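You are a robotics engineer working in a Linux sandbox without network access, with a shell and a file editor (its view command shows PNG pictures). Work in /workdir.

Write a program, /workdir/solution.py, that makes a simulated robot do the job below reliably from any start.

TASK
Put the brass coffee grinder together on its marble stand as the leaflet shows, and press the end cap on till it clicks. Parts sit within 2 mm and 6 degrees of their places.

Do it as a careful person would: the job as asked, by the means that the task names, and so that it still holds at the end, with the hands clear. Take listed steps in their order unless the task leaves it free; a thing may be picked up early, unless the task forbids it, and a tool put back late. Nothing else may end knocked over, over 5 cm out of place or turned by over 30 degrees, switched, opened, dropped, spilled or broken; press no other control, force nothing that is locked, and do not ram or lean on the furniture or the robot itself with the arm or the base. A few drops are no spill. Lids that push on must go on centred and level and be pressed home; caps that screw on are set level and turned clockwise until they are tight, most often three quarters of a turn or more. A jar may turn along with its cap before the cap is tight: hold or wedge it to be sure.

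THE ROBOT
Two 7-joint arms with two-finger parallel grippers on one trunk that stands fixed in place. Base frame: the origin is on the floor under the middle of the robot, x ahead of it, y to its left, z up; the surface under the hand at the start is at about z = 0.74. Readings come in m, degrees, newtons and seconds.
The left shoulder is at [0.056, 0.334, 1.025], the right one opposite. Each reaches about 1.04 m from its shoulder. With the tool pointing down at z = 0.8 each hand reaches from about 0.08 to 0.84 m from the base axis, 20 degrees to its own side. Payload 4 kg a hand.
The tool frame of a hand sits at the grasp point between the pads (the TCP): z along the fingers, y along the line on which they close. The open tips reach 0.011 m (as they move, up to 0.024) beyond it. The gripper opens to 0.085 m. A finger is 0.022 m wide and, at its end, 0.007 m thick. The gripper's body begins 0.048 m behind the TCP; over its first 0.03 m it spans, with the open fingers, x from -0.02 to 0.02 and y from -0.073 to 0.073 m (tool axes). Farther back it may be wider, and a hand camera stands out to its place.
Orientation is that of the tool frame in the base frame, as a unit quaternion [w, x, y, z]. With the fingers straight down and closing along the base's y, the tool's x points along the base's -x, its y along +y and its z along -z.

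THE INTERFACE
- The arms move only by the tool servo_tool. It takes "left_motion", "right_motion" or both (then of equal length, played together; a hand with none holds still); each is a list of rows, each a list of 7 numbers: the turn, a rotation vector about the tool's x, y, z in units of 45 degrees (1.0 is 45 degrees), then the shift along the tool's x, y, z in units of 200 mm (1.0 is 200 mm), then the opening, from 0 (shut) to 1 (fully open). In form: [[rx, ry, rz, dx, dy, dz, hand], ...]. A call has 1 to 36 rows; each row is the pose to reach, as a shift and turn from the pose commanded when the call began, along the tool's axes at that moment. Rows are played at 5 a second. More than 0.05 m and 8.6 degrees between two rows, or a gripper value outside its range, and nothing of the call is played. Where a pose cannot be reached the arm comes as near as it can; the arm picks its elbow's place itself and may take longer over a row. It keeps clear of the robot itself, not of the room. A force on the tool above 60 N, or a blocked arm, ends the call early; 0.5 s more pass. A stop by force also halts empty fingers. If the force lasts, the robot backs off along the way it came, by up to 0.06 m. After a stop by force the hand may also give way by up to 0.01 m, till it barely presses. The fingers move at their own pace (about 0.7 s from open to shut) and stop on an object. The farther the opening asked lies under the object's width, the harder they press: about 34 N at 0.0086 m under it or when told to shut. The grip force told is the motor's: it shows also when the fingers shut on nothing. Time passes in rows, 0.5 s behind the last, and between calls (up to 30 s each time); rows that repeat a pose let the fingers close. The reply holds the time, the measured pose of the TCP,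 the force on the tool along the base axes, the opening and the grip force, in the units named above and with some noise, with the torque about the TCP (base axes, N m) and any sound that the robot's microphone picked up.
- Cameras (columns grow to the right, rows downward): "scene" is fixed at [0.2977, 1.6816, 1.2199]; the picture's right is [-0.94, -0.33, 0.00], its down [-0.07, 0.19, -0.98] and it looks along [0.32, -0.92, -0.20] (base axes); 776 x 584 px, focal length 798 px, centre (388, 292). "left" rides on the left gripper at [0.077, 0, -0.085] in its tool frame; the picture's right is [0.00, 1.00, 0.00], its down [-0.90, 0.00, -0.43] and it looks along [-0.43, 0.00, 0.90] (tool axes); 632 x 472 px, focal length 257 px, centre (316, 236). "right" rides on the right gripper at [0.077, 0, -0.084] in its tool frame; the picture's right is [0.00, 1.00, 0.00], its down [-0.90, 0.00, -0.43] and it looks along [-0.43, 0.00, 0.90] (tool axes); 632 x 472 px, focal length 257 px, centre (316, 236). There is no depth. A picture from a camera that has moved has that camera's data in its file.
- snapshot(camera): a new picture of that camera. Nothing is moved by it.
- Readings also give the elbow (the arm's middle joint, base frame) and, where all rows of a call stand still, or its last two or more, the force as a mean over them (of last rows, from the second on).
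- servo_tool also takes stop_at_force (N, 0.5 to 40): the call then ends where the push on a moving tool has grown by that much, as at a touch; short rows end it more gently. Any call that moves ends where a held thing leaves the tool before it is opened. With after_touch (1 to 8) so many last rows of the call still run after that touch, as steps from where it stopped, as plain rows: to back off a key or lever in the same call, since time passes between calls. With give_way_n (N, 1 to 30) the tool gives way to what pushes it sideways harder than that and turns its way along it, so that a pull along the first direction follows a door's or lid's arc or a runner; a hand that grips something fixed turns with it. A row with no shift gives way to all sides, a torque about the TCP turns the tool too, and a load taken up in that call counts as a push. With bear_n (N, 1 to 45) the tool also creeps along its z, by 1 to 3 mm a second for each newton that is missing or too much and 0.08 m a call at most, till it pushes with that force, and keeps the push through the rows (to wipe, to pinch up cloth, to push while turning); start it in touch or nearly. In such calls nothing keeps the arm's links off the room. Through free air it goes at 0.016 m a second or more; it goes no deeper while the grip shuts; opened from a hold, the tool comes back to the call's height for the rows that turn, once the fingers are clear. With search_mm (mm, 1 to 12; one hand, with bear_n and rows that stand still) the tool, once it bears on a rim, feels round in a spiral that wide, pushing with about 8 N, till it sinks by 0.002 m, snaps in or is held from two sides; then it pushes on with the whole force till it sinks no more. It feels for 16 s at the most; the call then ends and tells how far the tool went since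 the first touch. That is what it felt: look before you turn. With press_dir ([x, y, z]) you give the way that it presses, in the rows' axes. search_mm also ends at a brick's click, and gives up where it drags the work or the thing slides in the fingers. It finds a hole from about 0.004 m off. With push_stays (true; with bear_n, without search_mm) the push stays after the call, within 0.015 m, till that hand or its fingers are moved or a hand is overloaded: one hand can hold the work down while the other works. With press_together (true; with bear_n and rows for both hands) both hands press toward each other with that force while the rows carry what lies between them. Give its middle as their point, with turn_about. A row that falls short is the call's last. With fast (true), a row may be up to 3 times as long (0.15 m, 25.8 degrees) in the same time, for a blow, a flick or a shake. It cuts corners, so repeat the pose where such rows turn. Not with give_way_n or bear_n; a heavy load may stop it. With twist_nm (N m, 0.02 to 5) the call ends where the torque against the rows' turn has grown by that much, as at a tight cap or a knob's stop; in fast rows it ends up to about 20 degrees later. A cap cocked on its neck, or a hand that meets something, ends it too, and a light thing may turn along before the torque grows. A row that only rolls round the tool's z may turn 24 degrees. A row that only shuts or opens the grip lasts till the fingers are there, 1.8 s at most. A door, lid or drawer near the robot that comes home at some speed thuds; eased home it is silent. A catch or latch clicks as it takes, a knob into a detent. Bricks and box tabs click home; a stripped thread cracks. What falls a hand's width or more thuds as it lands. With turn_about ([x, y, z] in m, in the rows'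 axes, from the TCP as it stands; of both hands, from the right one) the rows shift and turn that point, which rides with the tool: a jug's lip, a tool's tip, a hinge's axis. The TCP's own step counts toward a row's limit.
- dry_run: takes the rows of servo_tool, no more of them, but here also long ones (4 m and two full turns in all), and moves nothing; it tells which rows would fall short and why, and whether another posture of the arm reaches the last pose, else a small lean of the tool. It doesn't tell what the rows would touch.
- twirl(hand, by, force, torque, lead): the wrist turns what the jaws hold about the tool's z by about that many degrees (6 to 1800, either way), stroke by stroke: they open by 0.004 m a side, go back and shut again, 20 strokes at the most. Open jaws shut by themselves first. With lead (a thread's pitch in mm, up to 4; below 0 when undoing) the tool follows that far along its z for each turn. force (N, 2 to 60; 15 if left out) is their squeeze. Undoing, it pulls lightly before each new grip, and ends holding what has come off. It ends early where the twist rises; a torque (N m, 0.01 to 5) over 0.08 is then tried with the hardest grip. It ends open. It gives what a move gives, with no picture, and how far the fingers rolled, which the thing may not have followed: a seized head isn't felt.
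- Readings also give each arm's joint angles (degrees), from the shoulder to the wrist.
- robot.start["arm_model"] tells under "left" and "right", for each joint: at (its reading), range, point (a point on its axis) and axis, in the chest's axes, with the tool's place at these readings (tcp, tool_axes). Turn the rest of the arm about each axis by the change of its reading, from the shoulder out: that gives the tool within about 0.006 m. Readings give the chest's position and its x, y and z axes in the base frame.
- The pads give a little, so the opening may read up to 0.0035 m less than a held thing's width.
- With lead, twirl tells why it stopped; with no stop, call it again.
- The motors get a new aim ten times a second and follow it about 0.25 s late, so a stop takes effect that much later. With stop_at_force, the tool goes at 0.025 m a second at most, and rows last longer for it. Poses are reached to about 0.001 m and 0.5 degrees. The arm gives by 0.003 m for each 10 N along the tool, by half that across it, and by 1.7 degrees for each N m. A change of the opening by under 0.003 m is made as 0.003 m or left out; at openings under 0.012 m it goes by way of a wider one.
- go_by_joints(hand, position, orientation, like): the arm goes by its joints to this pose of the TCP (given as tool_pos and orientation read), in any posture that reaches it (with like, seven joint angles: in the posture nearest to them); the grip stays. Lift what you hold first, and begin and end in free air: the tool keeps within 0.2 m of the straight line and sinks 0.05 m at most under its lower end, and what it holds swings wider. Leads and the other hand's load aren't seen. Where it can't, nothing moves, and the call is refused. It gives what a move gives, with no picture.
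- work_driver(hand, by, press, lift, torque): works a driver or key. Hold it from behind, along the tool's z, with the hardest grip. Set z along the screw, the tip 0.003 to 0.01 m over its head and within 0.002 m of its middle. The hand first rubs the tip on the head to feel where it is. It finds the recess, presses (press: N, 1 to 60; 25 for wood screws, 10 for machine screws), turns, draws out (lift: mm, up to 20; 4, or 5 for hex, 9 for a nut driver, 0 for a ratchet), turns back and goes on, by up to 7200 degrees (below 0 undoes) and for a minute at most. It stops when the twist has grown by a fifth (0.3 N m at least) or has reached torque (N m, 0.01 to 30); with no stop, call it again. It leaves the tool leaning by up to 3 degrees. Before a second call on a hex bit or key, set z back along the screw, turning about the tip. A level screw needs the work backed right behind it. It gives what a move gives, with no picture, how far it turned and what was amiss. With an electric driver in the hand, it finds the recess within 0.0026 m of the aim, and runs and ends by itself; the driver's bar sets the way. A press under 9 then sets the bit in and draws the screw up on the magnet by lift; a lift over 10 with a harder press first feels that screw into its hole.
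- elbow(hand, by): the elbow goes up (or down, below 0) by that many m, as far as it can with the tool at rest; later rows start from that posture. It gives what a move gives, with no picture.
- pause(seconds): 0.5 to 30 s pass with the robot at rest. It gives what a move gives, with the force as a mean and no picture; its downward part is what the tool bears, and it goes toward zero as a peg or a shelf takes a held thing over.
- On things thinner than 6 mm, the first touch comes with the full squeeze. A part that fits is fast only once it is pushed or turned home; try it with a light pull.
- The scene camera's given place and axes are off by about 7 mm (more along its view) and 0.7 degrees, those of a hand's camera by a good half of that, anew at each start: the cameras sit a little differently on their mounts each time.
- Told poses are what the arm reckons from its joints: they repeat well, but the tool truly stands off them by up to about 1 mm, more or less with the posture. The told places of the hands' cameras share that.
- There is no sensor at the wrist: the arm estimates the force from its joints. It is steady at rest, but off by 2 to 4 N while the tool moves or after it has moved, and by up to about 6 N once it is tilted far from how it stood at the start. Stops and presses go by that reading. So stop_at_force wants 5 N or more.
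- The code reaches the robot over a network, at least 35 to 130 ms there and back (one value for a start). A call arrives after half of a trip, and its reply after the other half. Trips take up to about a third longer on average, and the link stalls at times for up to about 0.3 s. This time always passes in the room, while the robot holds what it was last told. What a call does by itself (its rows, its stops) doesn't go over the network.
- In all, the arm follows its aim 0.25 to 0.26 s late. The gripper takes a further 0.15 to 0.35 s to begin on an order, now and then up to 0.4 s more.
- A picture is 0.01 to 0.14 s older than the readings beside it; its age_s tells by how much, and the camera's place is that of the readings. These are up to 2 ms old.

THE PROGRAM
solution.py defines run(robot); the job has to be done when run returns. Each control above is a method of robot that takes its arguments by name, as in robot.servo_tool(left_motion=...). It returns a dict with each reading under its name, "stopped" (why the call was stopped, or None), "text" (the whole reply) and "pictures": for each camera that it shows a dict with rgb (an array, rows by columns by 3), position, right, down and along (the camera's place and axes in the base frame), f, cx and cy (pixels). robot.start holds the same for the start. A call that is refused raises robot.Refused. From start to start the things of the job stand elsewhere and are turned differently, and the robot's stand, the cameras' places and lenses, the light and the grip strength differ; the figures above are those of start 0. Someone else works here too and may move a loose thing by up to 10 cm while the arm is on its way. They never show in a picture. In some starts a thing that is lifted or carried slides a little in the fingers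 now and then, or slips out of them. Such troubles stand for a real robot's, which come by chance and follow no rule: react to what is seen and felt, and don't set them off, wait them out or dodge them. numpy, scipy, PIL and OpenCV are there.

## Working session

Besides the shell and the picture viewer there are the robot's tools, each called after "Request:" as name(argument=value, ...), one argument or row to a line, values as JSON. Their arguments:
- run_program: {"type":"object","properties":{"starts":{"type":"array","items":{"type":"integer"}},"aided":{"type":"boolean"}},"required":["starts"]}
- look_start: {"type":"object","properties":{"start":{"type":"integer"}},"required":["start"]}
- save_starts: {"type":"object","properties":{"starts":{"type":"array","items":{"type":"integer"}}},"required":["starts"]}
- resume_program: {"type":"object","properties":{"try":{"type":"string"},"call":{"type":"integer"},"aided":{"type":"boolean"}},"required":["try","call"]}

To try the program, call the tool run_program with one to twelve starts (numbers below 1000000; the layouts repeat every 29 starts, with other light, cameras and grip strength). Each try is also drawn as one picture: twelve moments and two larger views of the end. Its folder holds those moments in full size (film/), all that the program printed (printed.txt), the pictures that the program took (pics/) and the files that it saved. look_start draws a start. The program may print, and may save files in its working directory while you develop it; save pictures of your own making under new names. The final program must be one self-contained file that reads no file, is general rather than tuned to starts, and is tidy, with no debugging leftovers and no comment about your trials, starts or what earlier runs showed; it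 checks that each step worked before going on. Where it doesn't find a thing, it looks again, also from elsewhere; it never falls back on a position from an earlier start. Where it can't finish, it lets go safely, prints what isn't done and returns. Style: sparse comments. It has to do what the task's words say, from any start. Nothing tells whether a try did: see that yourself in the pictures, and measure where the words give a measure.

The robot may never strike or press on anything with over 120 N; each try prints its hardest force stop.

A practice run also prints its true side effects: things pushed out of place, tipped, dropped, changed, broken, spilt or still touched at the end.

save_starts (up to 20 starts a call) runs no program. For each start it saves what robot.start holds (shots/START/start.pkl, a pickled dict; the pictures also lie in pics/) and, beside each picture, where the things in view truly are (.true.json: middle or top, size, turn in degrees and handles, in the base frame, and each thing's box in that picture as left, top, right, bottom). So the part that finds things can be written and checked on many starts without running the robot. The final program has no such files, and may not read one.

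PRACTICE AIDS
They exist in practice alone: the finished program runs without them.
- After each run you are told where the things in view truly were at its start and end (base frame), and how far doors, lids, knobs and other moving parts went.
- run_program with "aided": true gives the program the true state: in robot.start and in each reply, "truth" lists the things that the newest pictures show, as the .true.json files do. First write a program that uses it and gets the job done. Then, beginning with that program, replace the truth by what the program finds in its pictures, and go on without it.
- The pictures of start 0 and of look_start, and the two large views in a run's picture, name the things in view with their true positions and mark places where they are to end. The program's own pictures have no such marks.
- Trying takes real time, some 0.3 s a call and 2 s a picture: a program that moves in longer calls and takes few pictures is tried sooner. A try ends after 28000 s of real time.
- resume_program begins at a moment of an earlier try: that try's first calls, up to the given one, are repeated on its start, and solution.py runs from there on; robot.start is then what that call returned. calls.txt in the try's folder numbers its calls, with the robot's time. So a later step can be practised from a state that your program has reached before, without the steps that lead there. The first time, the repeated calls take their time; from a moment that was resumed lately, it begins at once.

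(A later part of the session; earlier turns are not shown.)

```bash
cd /workdir && ls && wc -l src/*.py && cat build.sh && cat src/j_job.py
```

```text
aid.py
base.py
build.sh
dev.py
e1.py
e2.py
ed.py
ex1.py
ex2.py
ex3.py
grip.pkl
kin.py
learn_grip.py
m1.txt
m2.txt
meas.py
mock.py
mont.py
pics
refine.py
runs
shots
solution.py
src
start0
stress.txt
summ.py
t1.py
t10.py
t11.py
t12.py
t13.py
t14.py
t15.py
t16.py
t17.py
t18.py
t19.py
t2.py
t20.py
t21.py
t22.py
t23.py
t24.py
t25.py
t26.py
t27.py
t28.py
t29.py
t3.py
t30.py
t31.py
t32.py
t33.py
t34.py
t35.py
t36.py
t37.py
t38.py
t39.py
t4.py
t40.py
t41.py
t42.py
t43.py
t44.py
t45.py
t46.py
t5.py
t6.py
t7.py
t8.py
t9.py
tab.py
   118 src/a_geom.py
   145 src/b_view.py
   154 src/c_shapes.py
   113 src/d_parts.py
   174 src/e_fit.py
   119 src/f_arm.py
   265 src/g_rig.py
   231 src/h_plan.py
   236 src/i_find.py
   498 src/j_job.py
  2053 total
#!/bin/bash
# build.sh [final|log|stress]
cd /workdir
python - "$@" <<'P'
import glob,sys,re
s='\n\n'.join(open(f).read().strip('\n')+'\n' for f in sorted(glob.glob('src/[a-z]_*.py')))
if sys.argv[1]!='final': s+=f"\n\nAIDED = {sys.argv[1]=='aided'}\n"+open('aid.py').read().replace('@STRESS@',open('stress.txt').read() if sys.argv[1]=='stress' else '{}')
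else:
    s=s.replace("    def note(self, *a):\n        pass\n\n","")
    s=re.sub(r'(?m)^ *self\.note\(.*\n','',s); assert 'note(' not in s
out=sys.argv[2] if len(sys.argv)>2 else 'solution.py'
open(out,'w').write(s); compile(s,out,'exec'); print(s.count('\n'),'lines')
P
# Measuring and assembling

LOW_SLANTS = ((20, 35), (30, 25), (20, 50), (35, 10))
HOVER = 0.007
PROBES = np.vstack([0 * EX, 1.4 * MM * toward(np.array([0, 180, 60, 240, 120, 300]))])


class Gauge(Finder):
    """Measures a held part and its seat, with both cameras where it can."""

    def watches(self, arm, target):
        camera = arm.tool @ arm.mount
        return np.linalg.norm(target - camera.p) < 0.31 and angle(target - camera.p, camera.axis) < 26

    def watchers(self, arm, step):
        return [arm] + [self.other(arm)] * bool(self.watches(self.other(arm), self.mouth(step)))

    def mouth(self, step):
        return self.things[STAND].p + np.mean([entry for _, entry in step.guides]) * EZ

    def watch_seat(self, arm, step, seated, postures):
        """Has the other hand's camera look across the seat, if there is room for it."""
        tool, helper, target = seated @ arm.in_hand.inverse(), self.other(arm), self.mouth(step)
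        busy = [(tool + self.clear_height(step) * EZ, step.width, postures[0]), (tool, step.wide, postures[2]),
                (tool.back(BACK_OFF), step.wide, postures[3])]
        across = unit(flat(target - tool.to_world(arm.mount.p)))
        sight = unit(target - helper.tool.to_world(helper.mount.p))
        points = np.vstack([self.hand_points(tool, width) for tool, width, _ in busy])
        if not (self.watches(helper, target) and abs(unit(flat(sight)) @ across) < 0.65 and -0.6 < sight[2] < -0.15
                and self.gap(helper.tool, FULL_OPEN, points) > 0.015 and self.apart(helper, helper.q, postures)):
            self.view_from(helper, target, (0.19, 0.23, 0.28), LOW_SLANTS, across, busy)
        elif helper.opening < FULL_OPEN:
            self.grip(helper, FULL_OPEN)

    def fit_held(self, arm, views, reach):
        """The held part's pose and score; it can have slid, or turned between the pads."""
        part, axes, others, expected = arm.held.part, arm.tool.R, self.occluders(), arm.tool @ arm.in_hand
        pivot = arm.in_hand.to_local(EZ * 0.015)
        free = np.vstack([freedom([2, 0.5, 2], [1, 5], 1, axes), freedom(0, 0, 6 * (part is CRANK), expected.R)])
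        shifts, options = grid((reach, 0, reach), 0.6, axes), []
        for degrees in (0, -3, 3, -6, 6, -11, 11, -17, 17)[:5 if reach < 5 else None]:
            turned = moved(expected, np.r_[0, 0, 0, np.radians(degrees) * axes[:, 1]], expected.to_world(pivot))
            scores = slide(views, [(part, turned)], shifts, others) * (1 - 0.006 * abs(degrees))
            scores *= 1 - 0.03 * np.linalg.norm(shifts, axis=1) / MM
            options.append((scores.max(), turned + shifts[scores.argmax()]))
        pose = fit(views, part, best_of(options)[1], free, others, (2.5, 2, 1.5), pivot, expected)
        return pose, max(support(views, part, pose, others), default=0)

    def measure_hold(self, arm):
        view = self.look(arm)
        pose, score = self.fit_held(arm, [view], reach=8)
        self.note('hold', round(score, 2), (pose.p - (arm.tool @ arm.in_hand).p) @ arm.tool.R * 1000, np.degrees(rotvec(pose.R @ (arm.tool @ arm.in_hand).R.T)) @ arm.tool.R)
        if score > 0.25:
            arm.in_hand = arm.tool.inverse() @ pose
        return view

    def tell_bearing_side(self, arm, view):
        """A bearing's two sides differ but little; one that has fallen may lie on either."""
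        part, shifts, options = arm.held.part, grid((2, 2, 1), 0.5), []
        for side in (Pose(), Pose(part.height * EZ, spin(EX, 180))):
            pose = arm.tool @ arm.in_hand @ side
            pose = pose + shifts[slide([view], [(part, pose)], shifts).argmax()]
            pose = fit([view], part, pose, freedom(1, 2), reaches=(2, 1.5, 1.5))
            bias = (0.005 if part in self.dropped else 0.06) * (pose.tilt < 90)
            options.append((sum(support([view], part, pose)) + bias, side))
        self.note('side', [round(float(score), 3) for score, _ in options])
        arm.in_hand = arm.in_hand @ best_of(options)[1]

    def register(self, view, level, others):
        """How far from its known place a view shows the assembly near a level, and how clearly."""
        items = [(part, self.things[part]) for part in [STAND] + self.placed if part is not CRANK]
        items = [(part, pose) for part, pose in items if pose.p[2] + part.height > level - 0.07]
        shifts = grid((7, 7, 3), 1)
        scores = slide([view], items, shifts, others) * (1 - shifts ** 2 @ [1, 1, 4] / 0.02 ** 2)
        shifts = shifts[scores.argmax()] + grid((1, 1, 0.7), 0.33)
        scores = slide([view], items, shifts, others, 0.5) * (1 - shifts ** 2 @ [1, 1, 4] / 0.02 ** 2)
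        return shifts[scores.argmax()], scores.max()

    def find_mouth(self, view, guide, level, others):
        """Where a view shows the guide's axis at a level; None where it doesn't show the assembly."""
        shift, score = self.register(view, level, others)
        pose, shifts, slender = self.things[guide] + shift, grid((2, 2, 0), 0.5), guide is SPINDLE
        pivot = (level - self.things[guide].p[2]) * EZ
        scores = slide([view], [(guide, pose)], shifts, others) * (1 - (shifts ** 2).sum(1) / 0.005 ** 2)
        free = freedom([1, 1, 0.1], 0.3 * slender, 5 * slender)
        mouth = fit([view], guide, pose + shifts[scores.argmax()], free, others, (2, 1.5), pivot, pose).to_world(pivot)
        self.note('  mouth', shift * 1000, round(score, 2), (mouth - pose.to_world(pivot)) * 1000)
        return mouth if score > 0.2 else None

    def compare(self, arm, step, guide, entry):
        """Sees where the guide's mouth is and, from that, where the held part is. Returns the seat."""
        level, expected = self.things[STAND].p[2] + entry, arm.tool @ arm.in_hand
        others, seen = self.occluders() + [(step.part, expected)], []
        for watcher in self.watchers(arm, step):
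            view = self.look(watcher)
            mouth = self.find_mouth(view, guide, level, others)
            if mouth is not None:
                seen.append((view, mouth))
        if not seen:
            raise StandMoved(f"the seat of the {step.part.name} is not to be seen")
        mouth = seen[0][1]
        held, score = self.fit_held(arm, [view.shifted(mouth - own) for view, own in seen], reach=4)
        self.note('  held', round(score, 2), (held.p - expected.p) * 1000)
        if score > 0.2:
            arm.in_hand = arm.tool.inverse() @ held
        return mouth + (step.seat - entry) * EZ

    def inspect(self, arm, step):
        """How far a part that is let go is over its seat, tilted and turned; None where it isn't seen."""
        part, others, views = step.part, self.occluders(), []
        seated = self.things[part]
        for watcher in self.watchers(arm, step):
            view = self.look(watcher)
            shift, clearness = self.register(view, seated.p[2], others)
            views += [view.shifted(-shift)] * int(clearness > 0.2)
        shifts, options = grid((0.7, 0.7, 7), 0.7) + 5 * MM * EZ, []
        for yaw in np.arange(-30, 31, 3) if part is CRANK else [0]:
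            pose = Pose(seated.p, seated.R @ spin(EZ, yaw) @ spin(EY, 4 * (part is CRANK)))
            scores = slide(views, [(part, pose)], shifts, others) * (1 - 20 * np.abs(shifts[:, 2]))
            options.append((scores.max(), pose + shifts[scores.argmax()]))
        free = freedom([0.7, 0.7, 3], 3, 4 * (part is CRANK))
        pose = fit(views, part, best_of(options)[1], free, others, (3, 2, 1.5), 0 * EZ)
        score = max(support(views, part, pose, others), default=0)
        self.note('  inspect', len(views), round(score, 2), (pose.p - seated.p) * 1000, round(pose.tilt, 1), round(bearing(pose.R[:, 0]), 1))
        if score > 0.28:
            return pose.p[2] - seated.p[2], pose.tilt, wrap(bearing(pose.R[:, 0]) - bearing(seated.R[:, 0]))
        return None


class Job(Gauge):
    def close_on(self, arm, grip, grasp, pose):
        tool = pose @ grasp
        self.move(arm, tool.back(0.022))
        left = self.feel(arm, tool, force=8, step=0.005)
        if left < 3 * MM:
            self.grip(arm, 0)
        if left >= 3 * MM or abs(arm.width - grip.width + MM) > 3.5 * MM:
            self.note('grasp', left, arm.width)
            self.grip(arm, grip.wide)
            self.move(arm, arm.tool.back(BACK_OFF))
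            raise Trouble(f"the fingers did not close on the {grip.part.name}")
        arm.held, arm.in_hand = grip, arm.tool.inverse() @ pose
        arm.in_hand.p[1] -= arm.in_hand.to_world(grip.at + grip.band.mean() * EZ)[1]
        self.forget(grip.part)

    def let_go(self, arm, way=BACK_OFF):
        grip, arm.held = arm.held, None
        self.grip(arm, grip.width + 0.014)
        self.move(arm, arm.tool.back(way), step=0.02)

    def lift(self, arm, step, least=0.0):
        """Raises the hand by so much at least; over the stand, till its part is clear of what stands there."""
        if self.over_stand((arm.tool @ arm.in_hand).p):
            least = max(least, step.seat + self.clear_height(step) + 0.012 - self.height(arm))
        self.move(arm, arm.tool + least * EZ, step=0.012)

    def fetch(self, step):
        """Picks the part up and returns the hand; None where the part has fallen right onto its seat."""
        for _ in range(5):
            pose = self.locate(step.part)
            if np.linalg.norm(pose.p - self.seat(step).p) < 3 * MM and pose.tilt < 5:
                self.remember(step.part, Pose(self.seat(step).p, spin(EZ, -90)))
                self.placed.append(step.part)
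                return None
            plan = self.plan_grasp(step, pose)
            if plan is None:
                self.shove(step.part, pose)
                continue
            arm, grip, grasp, near, posture = plan
            self.note('plan', step.part.name, arm.name, grip is step, round(angle(grasp.axis, -EZ)), posture.round())
            self.tried.append((arm, near.R))
            arm.opening = grip.wide
            self.make_room(arm, near, pose @ grasp, pose @ grasp + 0.04 * EZ)
            self.travel(arm, near, posture)
            seen = self.confirm(step.part, arm)
            if seen and np.linalg.norm(seen.p - pose.p) < 0.008 and angle(seen.axis, pose.axis) < 8:
                if step.part is not CRANK:
                    seen = Pose(seen.p, swing(pose.axis, seen.axis) @ pose.R)
                self.close_on(arm, grip, grasp, seen)
                self.lift(arm, step, 0.04)
                view = self.measure_hold(arm)
                if step.part in (BLACK, COPPER):
                    self.tell_bearing_side(arm, view)
                return arm
        raise Trouble(f"the {step.part.name} is never where it was last seen")

    def shove(self, part, pose):
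        try:
            if self.over_stand(pose.p):
                raise Trouble(f"the {part.name} hangs where it cannot be grasped")
            arm, path, posture = self.shoving(part, pose)
            self.note('shove', part.name, arm.name, (path[2].p - path[1].p) * 1000, round(angle(path[0].axis, -EZ)))
            seen = self.approach(arm, part, path, posture)
            if seen and self.feel(arm, path[1] + flat(seen.p - pose.p), step=0.005) < 3 * MM:
                self.feel(arm, path[2] + flat(seen.p - pose.p), force=10, step=0.005)
                self.last_seen[part] = seen.p + (path[2].p - path[1].p)
            self.move(arm, arm.tool.back(BACK_OFF))
        finally:
            self.forget(part)

    def approach(self, arm, shape, path, posture):
        """Goes to the start of a path and shuts the fingers; returns the thing's pose if it is still there."""
        arm.opening, pose = FULL_OPEN, self.things[shape]
        self.make_room(arm, *path)
        self.travel(arm, path[0], posture)
        seen = self.confirm(shape, arm)
        self.grip(arm, 0)
        return seen if seen and np.linalg.norm(seen.p - pose.p) < 0.008 else None

    def hand_over(self, giver, step):
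        """Passes the part to the other hand in a grasp that will do for the seat; returns that hand, or None."""
        way, taker = self.passing(step, self.takeovers(step), giver, giver.held, giver.in_hand), self.other(giver)
        if way is None:
            return None
        _, grasp, pose, giving, taking = way
        self.note('handover', giver.name, round(angle(grasp.axis, -EZ)), giving.round(), taking.round())
        taker.opening = step.wide
        self.travel(giver, pose @ giver.in_hand.inverse(), giving)
        self.measure_hold(giver)
        self.travel(taker, pose @ grasp.back(2 * BACK_OFF), taking)
        self.move(taker, giver.tool @ giver.in_hand @ grasp.back(0.04))
        self.check_hold(giver)
        pose, score = self.fit_held(giver, [self.look(taker)], reach=4)
        self.note('offered', round(score, 2), (pose.p - (giver.tool @ giver.in_hand).p) * 1000)
        self.close_on(taker, step, grasp, pose if score > 0.25 else giver.tool @ giver.in_hand)
        self.let_go(giver, 2 * BACK_OFF)
        self.check_hold(taker)
        self.measure_hold(taker)
        return taker

    def put_down(self, arm):
        grip = arm.held
        way = self.resting(self.free_spots(grip, arm.tool.p)[:60:6], arm, grip, arm.in_hand)
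        if way is None:
            raise Trouble(f"there is no place to put the {grip.part.name} down")
        _, pose, postures = way
        self.make_room(arm, pose @ arm.in_hand.inverse())
        self.travel(arm, (pose + 0.04 * EZ) @ arm.in_hand.inverse(), postures[0])
        self.measure_hold(arm)
        self.feel(arm, pose @ arm.in_hand.inverse())
        self.remember(grip.part, arm.tool @ arm.in_hand)
        self.dropped.add(grip.part)
        self.let_go(arm)

    def height(self, arm):
        """How far the held part's foot is over the stand's."""
        return (arm.tool @ arm.in_hand).p[2] - self.things[STAND].p[2]

    def push(self, arm, depth):
        """Pushes straight down, ever harder, till the tool has sunk so far or something clicks; then eases off."""
        start, aim = arm.tool.p, arm.tool.p
        for _ in range(32):
            if self.clicked or arm.tool.p[2] < start[2] - depth or arm.force[2] > 50:
                break
            shift = 0.7 * flat(start - arm.tool.p) - 2 * MM * EZ
            aim = aim + shift
            if self.servo(arm, arm.rows([arm.tool + shift], 0.01, 2))["stopped"]:
                aim = arm.tool.p
                break
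            self.note('   push', (arm.tool.p - start) * 1000, arm.force)
        self.servo(arm, arm.rows([arm.tool + (arm.tool.p - aim)], 0.004, 2))
        self.note('   eased', (arm.tool.p - start) * 1000, arm.force)
        self.check_hold(arm)

    def holding(self, arm, seated, height):
        """The tool pose that has the part in line with its seat, at a height over the stand's foot."""
        return (seated + (height - arm.held.seat) * EZ) @ arm.in_hand.inverse()

    def align(self, arm, seated, guide, entry):
        """Hovers over the guide's mouth until the part is in line with it; returns the seated pose."""
        for look in range(3):
            seated = Pose(self.compare(arm, arm.held, guide, entry), seated.R)
            held, goal = arm.tool @ arm.in_hand, self.holding(arm, seated, entry + 0.004)
            self.note('align', guide.name, (held.p - seated.p - (entry - arm.held.seat) * EZ) * 1000, round(held.tilt, 1))
            if look and np.linalg.norm(flat(held.p - seated.p)) < 0.6 * MM and held.tilt < 1.5:
                break
            self.move(arm, goal)
            if np.linalg.norm(flat(goal.p - arm.tool.p)) > 0.35 * MM:
                self.move(arm, goal)
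            self.note('  moved', (arm.tool.p - goal.p) * 1000)
        return seated

    def enter(self, arm, tries, entry):
        """Dips the part at one seated pose after another till it goes in; returns that pose, or None."""
        for k, seated in enumerate(tries):
            if k:
                self.move(arm, arm.tool + 0.003 * EZ)
                self.move(arm, self.holding(arm, seated, entry + 0.003))
            goal = self.holding(arm, seated, max(entry - 0.0045, arm.held.seat + arm.held.drop))
            self.feel(arm, goal, step=0.002)
            self.note('entered', k, round((self.height(arm) - entry) * 1000, 1), (arm.tool.p - goal.p) * 1000)
            if self.height(arm) < entry - 2.2 * MM:
                return seated
        return None

    def lower(self, arm, step, seated):
        """Brings the part down from guide to guide, as far as it goes; returns the seated pose."""
        self.clicked, home = False, step.seat + step.drop
        for guide, entry in step.guides:
            if self.height(arm) > entry:
                if self.feel(arm, self.holding(arm, seated, entry + HOVER), step=0.005) > 3 * MM:
                    return seated
                aligned = self.align(arm, seated, guide, entry)
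                seated = self.enter(arm, [aligned + probe for probe in PROBES], entry)
                if seated is None:
                    return aligned
        if step.part is CRANK:
            turned = [Pose(seated.p, seated.R @ spin(EZ, yaw)) for yaw in (0, 16, -16, 32, -32, 45)]
            self.enter(arm, turned, SQUARE)
        self.feel(arm, self.holding(arm, seated, home), step=0.002)
        self.note('lowered', round((self.height(arm) - step.seat) * 1000, 1), arm.force)
        if step.part is CAP or self.height(arm) > home + 1.5 * MM:
            self.push(arm, self.height(arm) - home + (2.5 if step.part is CAP else 1) * MM)
            self.note('pushed', round((self.height(arm) - step.seat) * 1000, 1), arm.force)
        return seated

    def insert(self, arm, step):
        way = arm.held is step and self.seating(arm, step, arm.in_hand)
        if not way:
            taker = self.hand_over(arm, step)
            way, arm = taker and self.seating(taker, step, taker.in_hand), taker or arm
        if not way:
            return self.put_down(arm)
        _, seated, postures = way
        seated, clear = seated - step.drop * EZ, self.clear_height(step)
        self.watch_seat(arm, step, seated, postures)
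        self.make_room(arm, *[(seated + rise * EZ) @ arm.in_hand.inverse() for rise in (0, clear / 2)])
        self.travel(arm, (seated + (clear + 0.012) * EZ) @ arm.in_hand.inverse(), postures[0])
        self.measure_hold(arm)
        self.move(arm, (seated + (clear + 0.005) * EZ) @ arm.in_hand.inverse())
        try:
            self.settle(arm, step, seated)
        except Trouble:
            if not arm.held:
                self.grip(arm, step.width + 0.014)
            self.lift(arm, step)
            raise

    def settle(self, arm, step, seated):
        """Sets the part on its seat and lets go; where it stays high, lifts it a little and tries again."""
        for attempt in range(4):
            seated = self.lower(arm, step, seated)
            if self.height(arm) < step.seat + step.drop + (4 if step.part is CAP else 1.8) * MM:
                grasp, released = arm.in_hand.inverse(), arm.tool @ arm.in_hand
                self.remember(step.part, Pose(self.seat(step).p, seated.R))
                self.let_go(arm)
                seen = self.inspect(arm, step)
                if seen is None:
                    self.lose(step.part, seated.p)
                    raise Trouble(f"the {step.part.name} is not to be seen on its seat")
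                high, tilt, _ = seen
                if step.part is CAP or (high < 2.5 * MM and tilt < 8) or attempt > 1:
                    self.placed.append(step.part)
                    if step.part in (CRANK, CAP):
                        self.aim_crank(arm)
                    return
                self.close_on(arm, step, grasp, Pose(seated.p + high * EZ, released.R))
            above = [entry for _, entry in step.guides if entry > self.height(arm) - 0.004]
            self.move(arm, arm.tool + (min(above, default=self.height(arm)) + HOVER - self.height(arm)) * EZ, step=0.01)
            self.measure_hold(arm)
        raise Trouble(f"the {step.part.name} does not go down on its seat")

    def aim_crank(self, arm):
        """Where the crank points amiss, leads its knob round between loose fingers, on past its play, and back."""
        knob, loose, play, way = SPARE_GRIPS[CRANK], 0.003, 12.0, 0
        for _ in range(4):
            seen = self.inspect(arm, CRANK_STEP)
            if seen is None:
                break
            yaw = seen[2]
            if abs(yaw) < 2.5:
                return
            seated, play, way = self.things[CRANK], np.clip(play - way * yaw, 0, 20), -np.sign(yaw)
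            poses = [Pose(seated.p, spin(EZ, t) @ seated.R) for t in (*np.linspace(yaw, way * play, 5), 0)]
            grasps = [Pose(knob.at + 0.012 * EZ - fingertip(knob.width) * R[:, 2], R)
                      for R in (leaning(heading, lean) for heading in (0, 180) for lean in (0, 25, 50))]
            paths = [[poses[0] @ grasp.back(BACK_OFF)] + [pose @ grasp for pose in poses] for grasp in grasps]
            arm, path, posture = self.easiest(paths, knob.wide, self.obstacles(CRANK))
            self.note('aim', arm.name, yaw, play, round(angle(path[0].axis, -EZ)))
            arm.opening = knob.wide
            self.make_room(arm, *path)
            self.travel(arm, path[0], posture)
            if self.feel(arm, path[1], step=0.005) < 3 * MM:
                self.grip(arm, knob.width + loose)
                self.move(arm, *path[2:], step=0.003)
                self.grip(arm, knob.wide)
            self.move(arm, arm.tool.back(BACK_OFF), step=0.02)
        print("The crank may still point amiss.")

    def press_cap(self):
        """Presses on the cap with shut fingertips."""
        top = self.things[CAP].to_world((CAP.height + fingertip(0)) * EZ)
        paths = [[Pose(top + rise * EZ, leaning(heading, 0)) for rise in (0.04, 0.015)] for heading in HEADINGS]
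        arm, path, posture = self.easiest(paths, 0, self.obstacles())
        arm.opening = 0
        self.make_room(arm, *path)
        self.travel(arm, path[0], posture)
        self.feel(arm, Pose(top, path[0].R))
        self.push(arm, arm.tool.p[2] - top[2] + 2.5 * MM)
        self.move(arm, path[0])

    def fit_part(self, step):
        self.tried = []
        for attempt in range(12):
            try:
                self.level_stand()
                arm = next((a for a in self.arms if a.held), None)
                if arm and attempt % 3 == 2:
                    self.put_down(arm)
                elif arm := arm or self.fetch(step):
                    self.insert(arm, step)
            except Trouble as trouble:
                print("Trying again:", trouble)
                if isinstance(trouble, StandMoved):
                    self.forget(STAND)
            if step.part in self.placed:
                return
        raise Trouble(f"the {step.part.name} could not be fitted")

    def level_stand(self):
        """Draws a stand that rests on the board's edge wholly onto the board, or off it, by its recess."""
        for attempt in range(5):
            stand = self.locate(STAND)
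            depth, outward = self.board_edge(stand.p)
            if self.placed or (stand.tilt < 2 and not -STAND.radius + MM < depth < 0.012):
                for arm in self.arms:
                    arm.middle = stand.p[1]
                return self.remember(STAND, Pose([*stand.p[:2], self.ground(stand.p)]))
            for arm in self.arms:
                if arm.held:
                    self.put_down(arm)
            ends = [stand.p + (depth - goal) * outward for goal in (0.015, -STAND.radius - 0.005 - 0.002 * attempt)]
            points = self.obstacles(STAND, BOARD)[:, :2]
            costs = [np.linalg.norm(end - stand.p) + (np.linalg.norm(points - end[:2], axis=1).min() < 0.066)
                     for end in ends]
            self.note('drag', stand.p * 1000, stand.tilt, depth, costs)
            self.drag_stand(stand, ends[int(np.argmin(costs))])
        raise Trouble("the stand does not stand level")

    def drag_stand(self, stand, end):
        way, tip = unit(flat(end - stand.p)), fingertip(0)
        first = stand.to_world(0.019 * EZ)
        last = np.r_[end[:2], self.ground(end) + (0.019 if self.ground(end) > TABLE else 0.024)] + 0.0165 * way
        tools = [Pose(first - tip * R[:, 2], R) for R in (leaning(h, lean) for lean in (0, 10) for h in HEADINGS)]
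        paths = [[tool + 0.06 * EZ, tool, tool + (last - first)] for tool in tools]
        self.forget(STAND)  # it goes along, so it is not in the way
        arm, path, posture = self.easiest(paths, 0, self.obstacles())
        self.remember(STAND, stand)
        seen = self.approach(arm, STAND, path, posture)
        if seen and self.feel(arm, path[1] + (seen.p - stand.p), step=0.005) < 3 * MM:
            aim = arm.tool.p
            for _ in range(4):
                aim = aim + (path[2].p - arm.tool.p)
                left = self.feel(arm, path[2], force=20)
                self.note('dragged', left, arm.force)
                if left < 1.5 * MM or np.linalg.norm(aim - arm.tool.p) > 0.02:
                    break
            self.move(arm, arm.tool + (arm.tool.p - aim) - 0.005 * way)
            self.remember(STAND, Pose(np.r_[end[:2], self.ground(end)]))
        if seen:
            self.move(arm, arm.tool + 0.07 * EZ)
            self.grip(arm, FULL_OPEN)
            self.confirm(STAND, arm)

    def work(self):
        self.survey()
        for step in STEPS:
            self.fit_part(step)
        for _ in range(2):
            if not self.clicked:
                self.press_cap()
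        if not self.clicked:
            raise Trouble("the end cap has not clicked")

    def withdraw(self, arm):
        """Puts down what the hand holds, on a free spot or else right below, and takes the hand clear."""
        with contextlib.suppress(Trouble):
            if arm.held:
                self.put_down(arm)
        with contextlib.suppress(Trouble):
            if arm.held:
                self.feel(arm, arm.tool + (TABLE - arm.tool.p[2]) * EZ)
                self.let_go(arm)
        with contextlib.suppress(Trouble):
            arm.opening = 0 if arm.held else FULL_OPEN
            self.park(arm)


def run(robot):
    job = Job(robot)
    try:
        job.work()
    except Trouble as trouble:
        missing = [step.part.name for step in STEPS if step.part not in job.placed]
        print(f"Not finished: {trouble}. Parts not fitted: {', '.join(missing) or 'none'}.")
    finally:
        for arm in job.arms:
            job.withdraw(arm)
```

```bash
cd /workdir && cat t46.py && cat summ.py && cat aid.py && ls tries 2>/dev/null | tail -40
```

```text
import pickle,glob,sys,numpy as np
np.set_printoptions(precision=2,suppress=True,linewidth=200)
N=['marble stand','grinder cup','black bearing','burr ring','grinder barrel','copper bearing','domed lid','red collar','end cap']
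D=[];names=[]
for pat in sys.argv[1:]:
  for p in sorted(glob.glob(f'runs/{pat}/log.pkl')):
    L=pickle.load(open(p,'rb')); 
    if len(L[-1]['placed'])<10: continue
    t={}
    for e in L[-4:]: t.update(e['truth'])
    if all(n in t for n in N): D.append([np.array(t[n]['centre'][:2])*1000 for n in N]); names.append(p.split('/')[1])
D=np.array(D); rel=D-D[:,:1]; r=np.linalg.norm(rel,axis=2); st=np.linalg.norm(np.diff(D,axis=1),axis=2)
print(len(D),N[1:])
print('rms to stand (rounding removed)',np.sqrt(np.maximum(0,(r**2).mean(0)-1/3))[1:]); print('mean',rel.mean(0)[1:].T)
print('rms to part below',np.sqrt(np.maximum(0,(st**2).mean(0)-1/3)),'max',st.max(0))
top=np.linalg.norm(rel[:,4:].mean(1),axis=1); print('top mean offset',np.sort(top))
print([(n,round(x,1)) for n,x in zip(names,top) if x>1.9])
import re,sys,glob
for p in sorted(glob.glob(f'runs/{sys.argv[1]}/notes.txt')):
    out=[]; al=0; push=None
    for l in open(p):
        l=re.sub(r'^\[\d+ \d+s\] ','',l.rstrip()); w=l.split()
        if not w: continue
        if w[0]=='align': al+=1; continue
        if w[0]=='push': push=(push or 0)+1; last=l; continue
        if w[0]=='eased': out.append(f"P{push}/{last.split()[-1].strip(']') if push else 0}N"); push=None; continue
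        if w[0]=='=====': out.append('|'+w[1][:4]); al=0
        elif w[0]=='plan': out.append(('' if 'True' in w else '*')+('L' if 'left' in w else 'R')+w[w.index('True' if 'True' in w else 'False')+1])
        elif w[0]=='lowered': out.append(f'a{al}>{float(w[1]):.0f}'); al=0
        elif w[0]=='entered' and (w[1]!='0'): out.append(f'e{w[1]}')
        elif w[0]=='pushed': out.append(f'>{float(w[1]):.0f}')
        elif w[0]=='TROUBLE': out.append('!'+('slip' if 'slipped' in l else 'grasp' if 'close on' in l else 'unseen' if 'to be seen' in l else 'ref' if 'refused' in l else l[8:]))
        elif w[0]=='TRUE':
            m=re.search(r'\[(.*)\] z (\S+) tilt (\S+) yaw (\S+)',l); x,y=map(float,m[1].split()); z,t,yaw=float(m[2]),float(m[3]),float(m[4])
            if 'crank' in l: out.append(f'yaw{yaw:.0f}')
            elif 'spindle' in l and abs((yaw+45)%90-45)>3: out.append(f'yaw{yaw:.0f}')
            if 'crank' not in l and (max(abs(x),abs(y))>2.1 or abs(z)>1.1 or t>2): out.append(f'TRUE({x:.0f},{y:.0f},{z:.0f},t{t:.0f})')
        elif w[0] in ('shove','aim','DROP','handover'): out.append(w[0])
        elif w[0]=='drag': out.append('drag')
    print(p.split('/')[1][4:],' '.join(out))
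import pickle as _pickle, time as _time, traceback as _tb, builtins as _b
np.set_printoptions(precision=1, suppress=True, linewidth=200)
ORDER = [STAND] + [step.part for step in STEPS]
_NAMES = dict(zip(['marble stand','grinder cup','black bearing','burr spindle','burr ring','grinder barrel','copper bearing','domed lid','red collar','grinder crank','end cap'], ORDER))
_notes = open('notes.txt', 'w')
class Logged(Job):
    def __init__(self, robot):
        self.truth = {}; self.clock = 0; self.log = []; self.tag = ''; self.ncall = 0
        outer = self
        class R:
            Refused = robot.Refused; start = robot.start
            def __getattr__(s, name):
                def f(**k):
                    try: r = getattr(robot, name)(**k)
                    except robot.Refused as e:
                        outer.note('  refused', name, str(e)[:300]); raise
                    outer.ncall += 1
                    outer.clock = r.get('clock', outer.clock); outer.seen(r)
                    if name != 'dry_run' and (r.get('stopped') or any('reach' in key and 'every row' not in key for key in r) or r.get('heard')):
                        outer.note('  reply', name, r.get('stopped'), [(key, r[key]) for key in r if not key.startswith(('left_','right_','chest','pictures','truth','text','clock','stopped'))])
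                    return r
                return f
        super().__init__(R()); self.seen(robot.start)
    def seen(self, r):
        t = r.get('truth') or []
        self.fresh = {x['name']: x for x in (t if isinstance(t, list) else t['things'])}
        self.truth.update(self.fresh)
    def note(self, *a):
        if a[0] == 'compare':
            _, view, guide, held, gs, hs = a
            a = ('  cmp', 'guide', guide*1000, 'held-guide', (held.p-guide)*1000, 'axis', np.degrees(held.axis[:2]), 'scores %.2f %.2f' % (gs, hs))
        if a[0] == 'search': a = (*a[:2], [(s, (p*1000).round().astype(int).tolist()) for s, p in a[2]])
        _b.print(f'[{self.ncall} {self.clock:.0f}s]', *a, file=_notes, flush=True)
    def look(self, arm):
        v = super().look(arm)
        self.log.append(dict(n=self.ncall, tag=[f.name for f in _tb.extract_stack()[-4:-1]], arm=arm.name, png=cv2.imencode('.png', v.rgb)[1], f=v.f,
            cam=(v.camera.p, v.camera.R), hands=[(t.p, t.R, w) for t, w in v.hands], truth=dict(self.fresh),
            things={s.name: (p.p, p.R) for s, p in self.things.items()}, placed=[s.name for s in self.placed],
            held=[(a.name, a.held.part.name, a.in_hand.p, a.in_hand.R) for a in self.arms if a.held]))
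        return v
    def park(self, arm):
        self.note('park', arm.name); super().park(arm)
    def inspect(self, arm, step):
        r = super().inspect(arm, step)
        key = [k for k, s in _NAMES.items() if s is step.part][0]; t = self.truth.get(key); s = self.truth.get('marble stand')
        if t and s: self.note('TRUE', key, (np.array(t['centre'])-s['centre'])[:2]*1000, 'z %.0f' % ((t['foot_top_z'][0]-s['foot_top_z'][0]-step.seat)*1000), 'tilt', t['tilt'], 'yaw', t['yaw'])
        return r
    def call(self, *a, **k):
        if self.errors > MAX_ERRORS: raise KeyboardInterrupt
        return super().call(*a, **k)
    errors = 0
    def fit_part(self, step):
        self.note('=====', step.part.name)
        super().fit_part(step)
    skew = 0; soft = False; drops = {}
    def insert(self, arm, step):
        key = next((k for k in self.drops if step.part.name.startswith(k)), None)
        way = key and arm.held is step and self.seating(arm, step, arm.in_hand)
        if way:
            r, b, h = self.drops.pop(key); self.note('DROP', key, r, b, h)
            pose = Pose(self.things[STAND].p + r * MM * toward(b) + (self.clear_height(step) + step.seat + 0.012) * EZ, way[1].R)
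            self.travel(arm, pose @ arm.in_hand.inverse())
            for _ in range(30):
                if pose.p[2] > self.things[STAND].p[2] + h * MM and self.gap((pose + -0.01 * EZ) @ arm.in_hand.inverse(), step.wide, self.obstacles(), (step.part, arm.in_hand)) > 0.003: pose = pose + -0.01 * EZ
            self.move(arm, pose @ arm.in_hand.inverse()); self.grip(arm, step.width + 0.012); self.call('pause', seconds=1.0); arm.width = 0; self.check_hold(arm)
        super().insert(arm, step)
    mids = ()
    def align(self, arm, seated, guide, entry):
        key = next((k for k in self.mids if arm.held.part.name.startswith(k)), None)
        if key:
            self.mids.remove(key); self.note('DROP mid', key)
            self.grip(arm, arm.held.width + 0.014); self.call('pause', seconds=1.0); arm.width = 0; self.check_hold(arm)
        return super().align(arm, seated, guide, entry)
    def choose_grasp(self, step, pose, destination):
        key = [k for k, s in _NAMES.items() if s is step.part][0]; t = self.truth.get(key)
        if t and destination == self.seating: self.note('POSE', step.part.name, 'tilt %.0f true %s' % (pose.tilt, t['tilt']), (pose.to_world(step.part.middle) - t['centre']) * 1000)
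        return super().choose_grasp(step, pose, destination)
    def close_on(self, arm, step, *a):
        super().close_on(arm, step, *a)
        if step.part is SPINDLE and self.skew: arm.in_hand = arm.in_hand @ Pose(R=spin(EZ, self.skew)); self.skew = 0
    def push(self, arm, depth):
        if self.soft and arm.held and arm.held.part is CAP: return
        super().push(arm, depth)
    def survey(self):
        super().survey()
        if not STRESS: return
        s = self.things[STAND].p; c = self.things[CUP].p
        key = min(STRESS, key=lambda k: np.hypot(k[0] - c[0], k[1] - c[1])); todo = STRESS[key]
        if np.hypot(key[0] - c[0], key[1] - c[1]) > 0.005: return
        self.note('stress', todo); self.drops = {}
        for name, value in todo.items():
            if name in ('skew', 'soft', 'mids'): setattr(self, name, value)
            else: self.drops[name] = value
STRESS = @STRESS@
MAX_ERRORS = 14
_init = Trouble.__init__
def _count(s, *a):
    Logged.errors += 'refused' not in a[0]; _init(s, *a); _job[0].note('TROUBLE', *a)
Trouble.__init__ = _count
_job = []
def run(robot):
    job = Logged(robot); _job.append(job)
    try:
        job.work()
        for arm in job.arms: job.withdraw(arm)
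    except BaseException: job.note(_tb.format_exc()); print(_tb.format_exc().splitlines()[-1])
    _pickle.dump(job.log, open('log.pkl', 'wb'))
    print('placed', len(job.placed), 'clicked', job.clicked, 'cpu %.0f' % _time.process_time())
```

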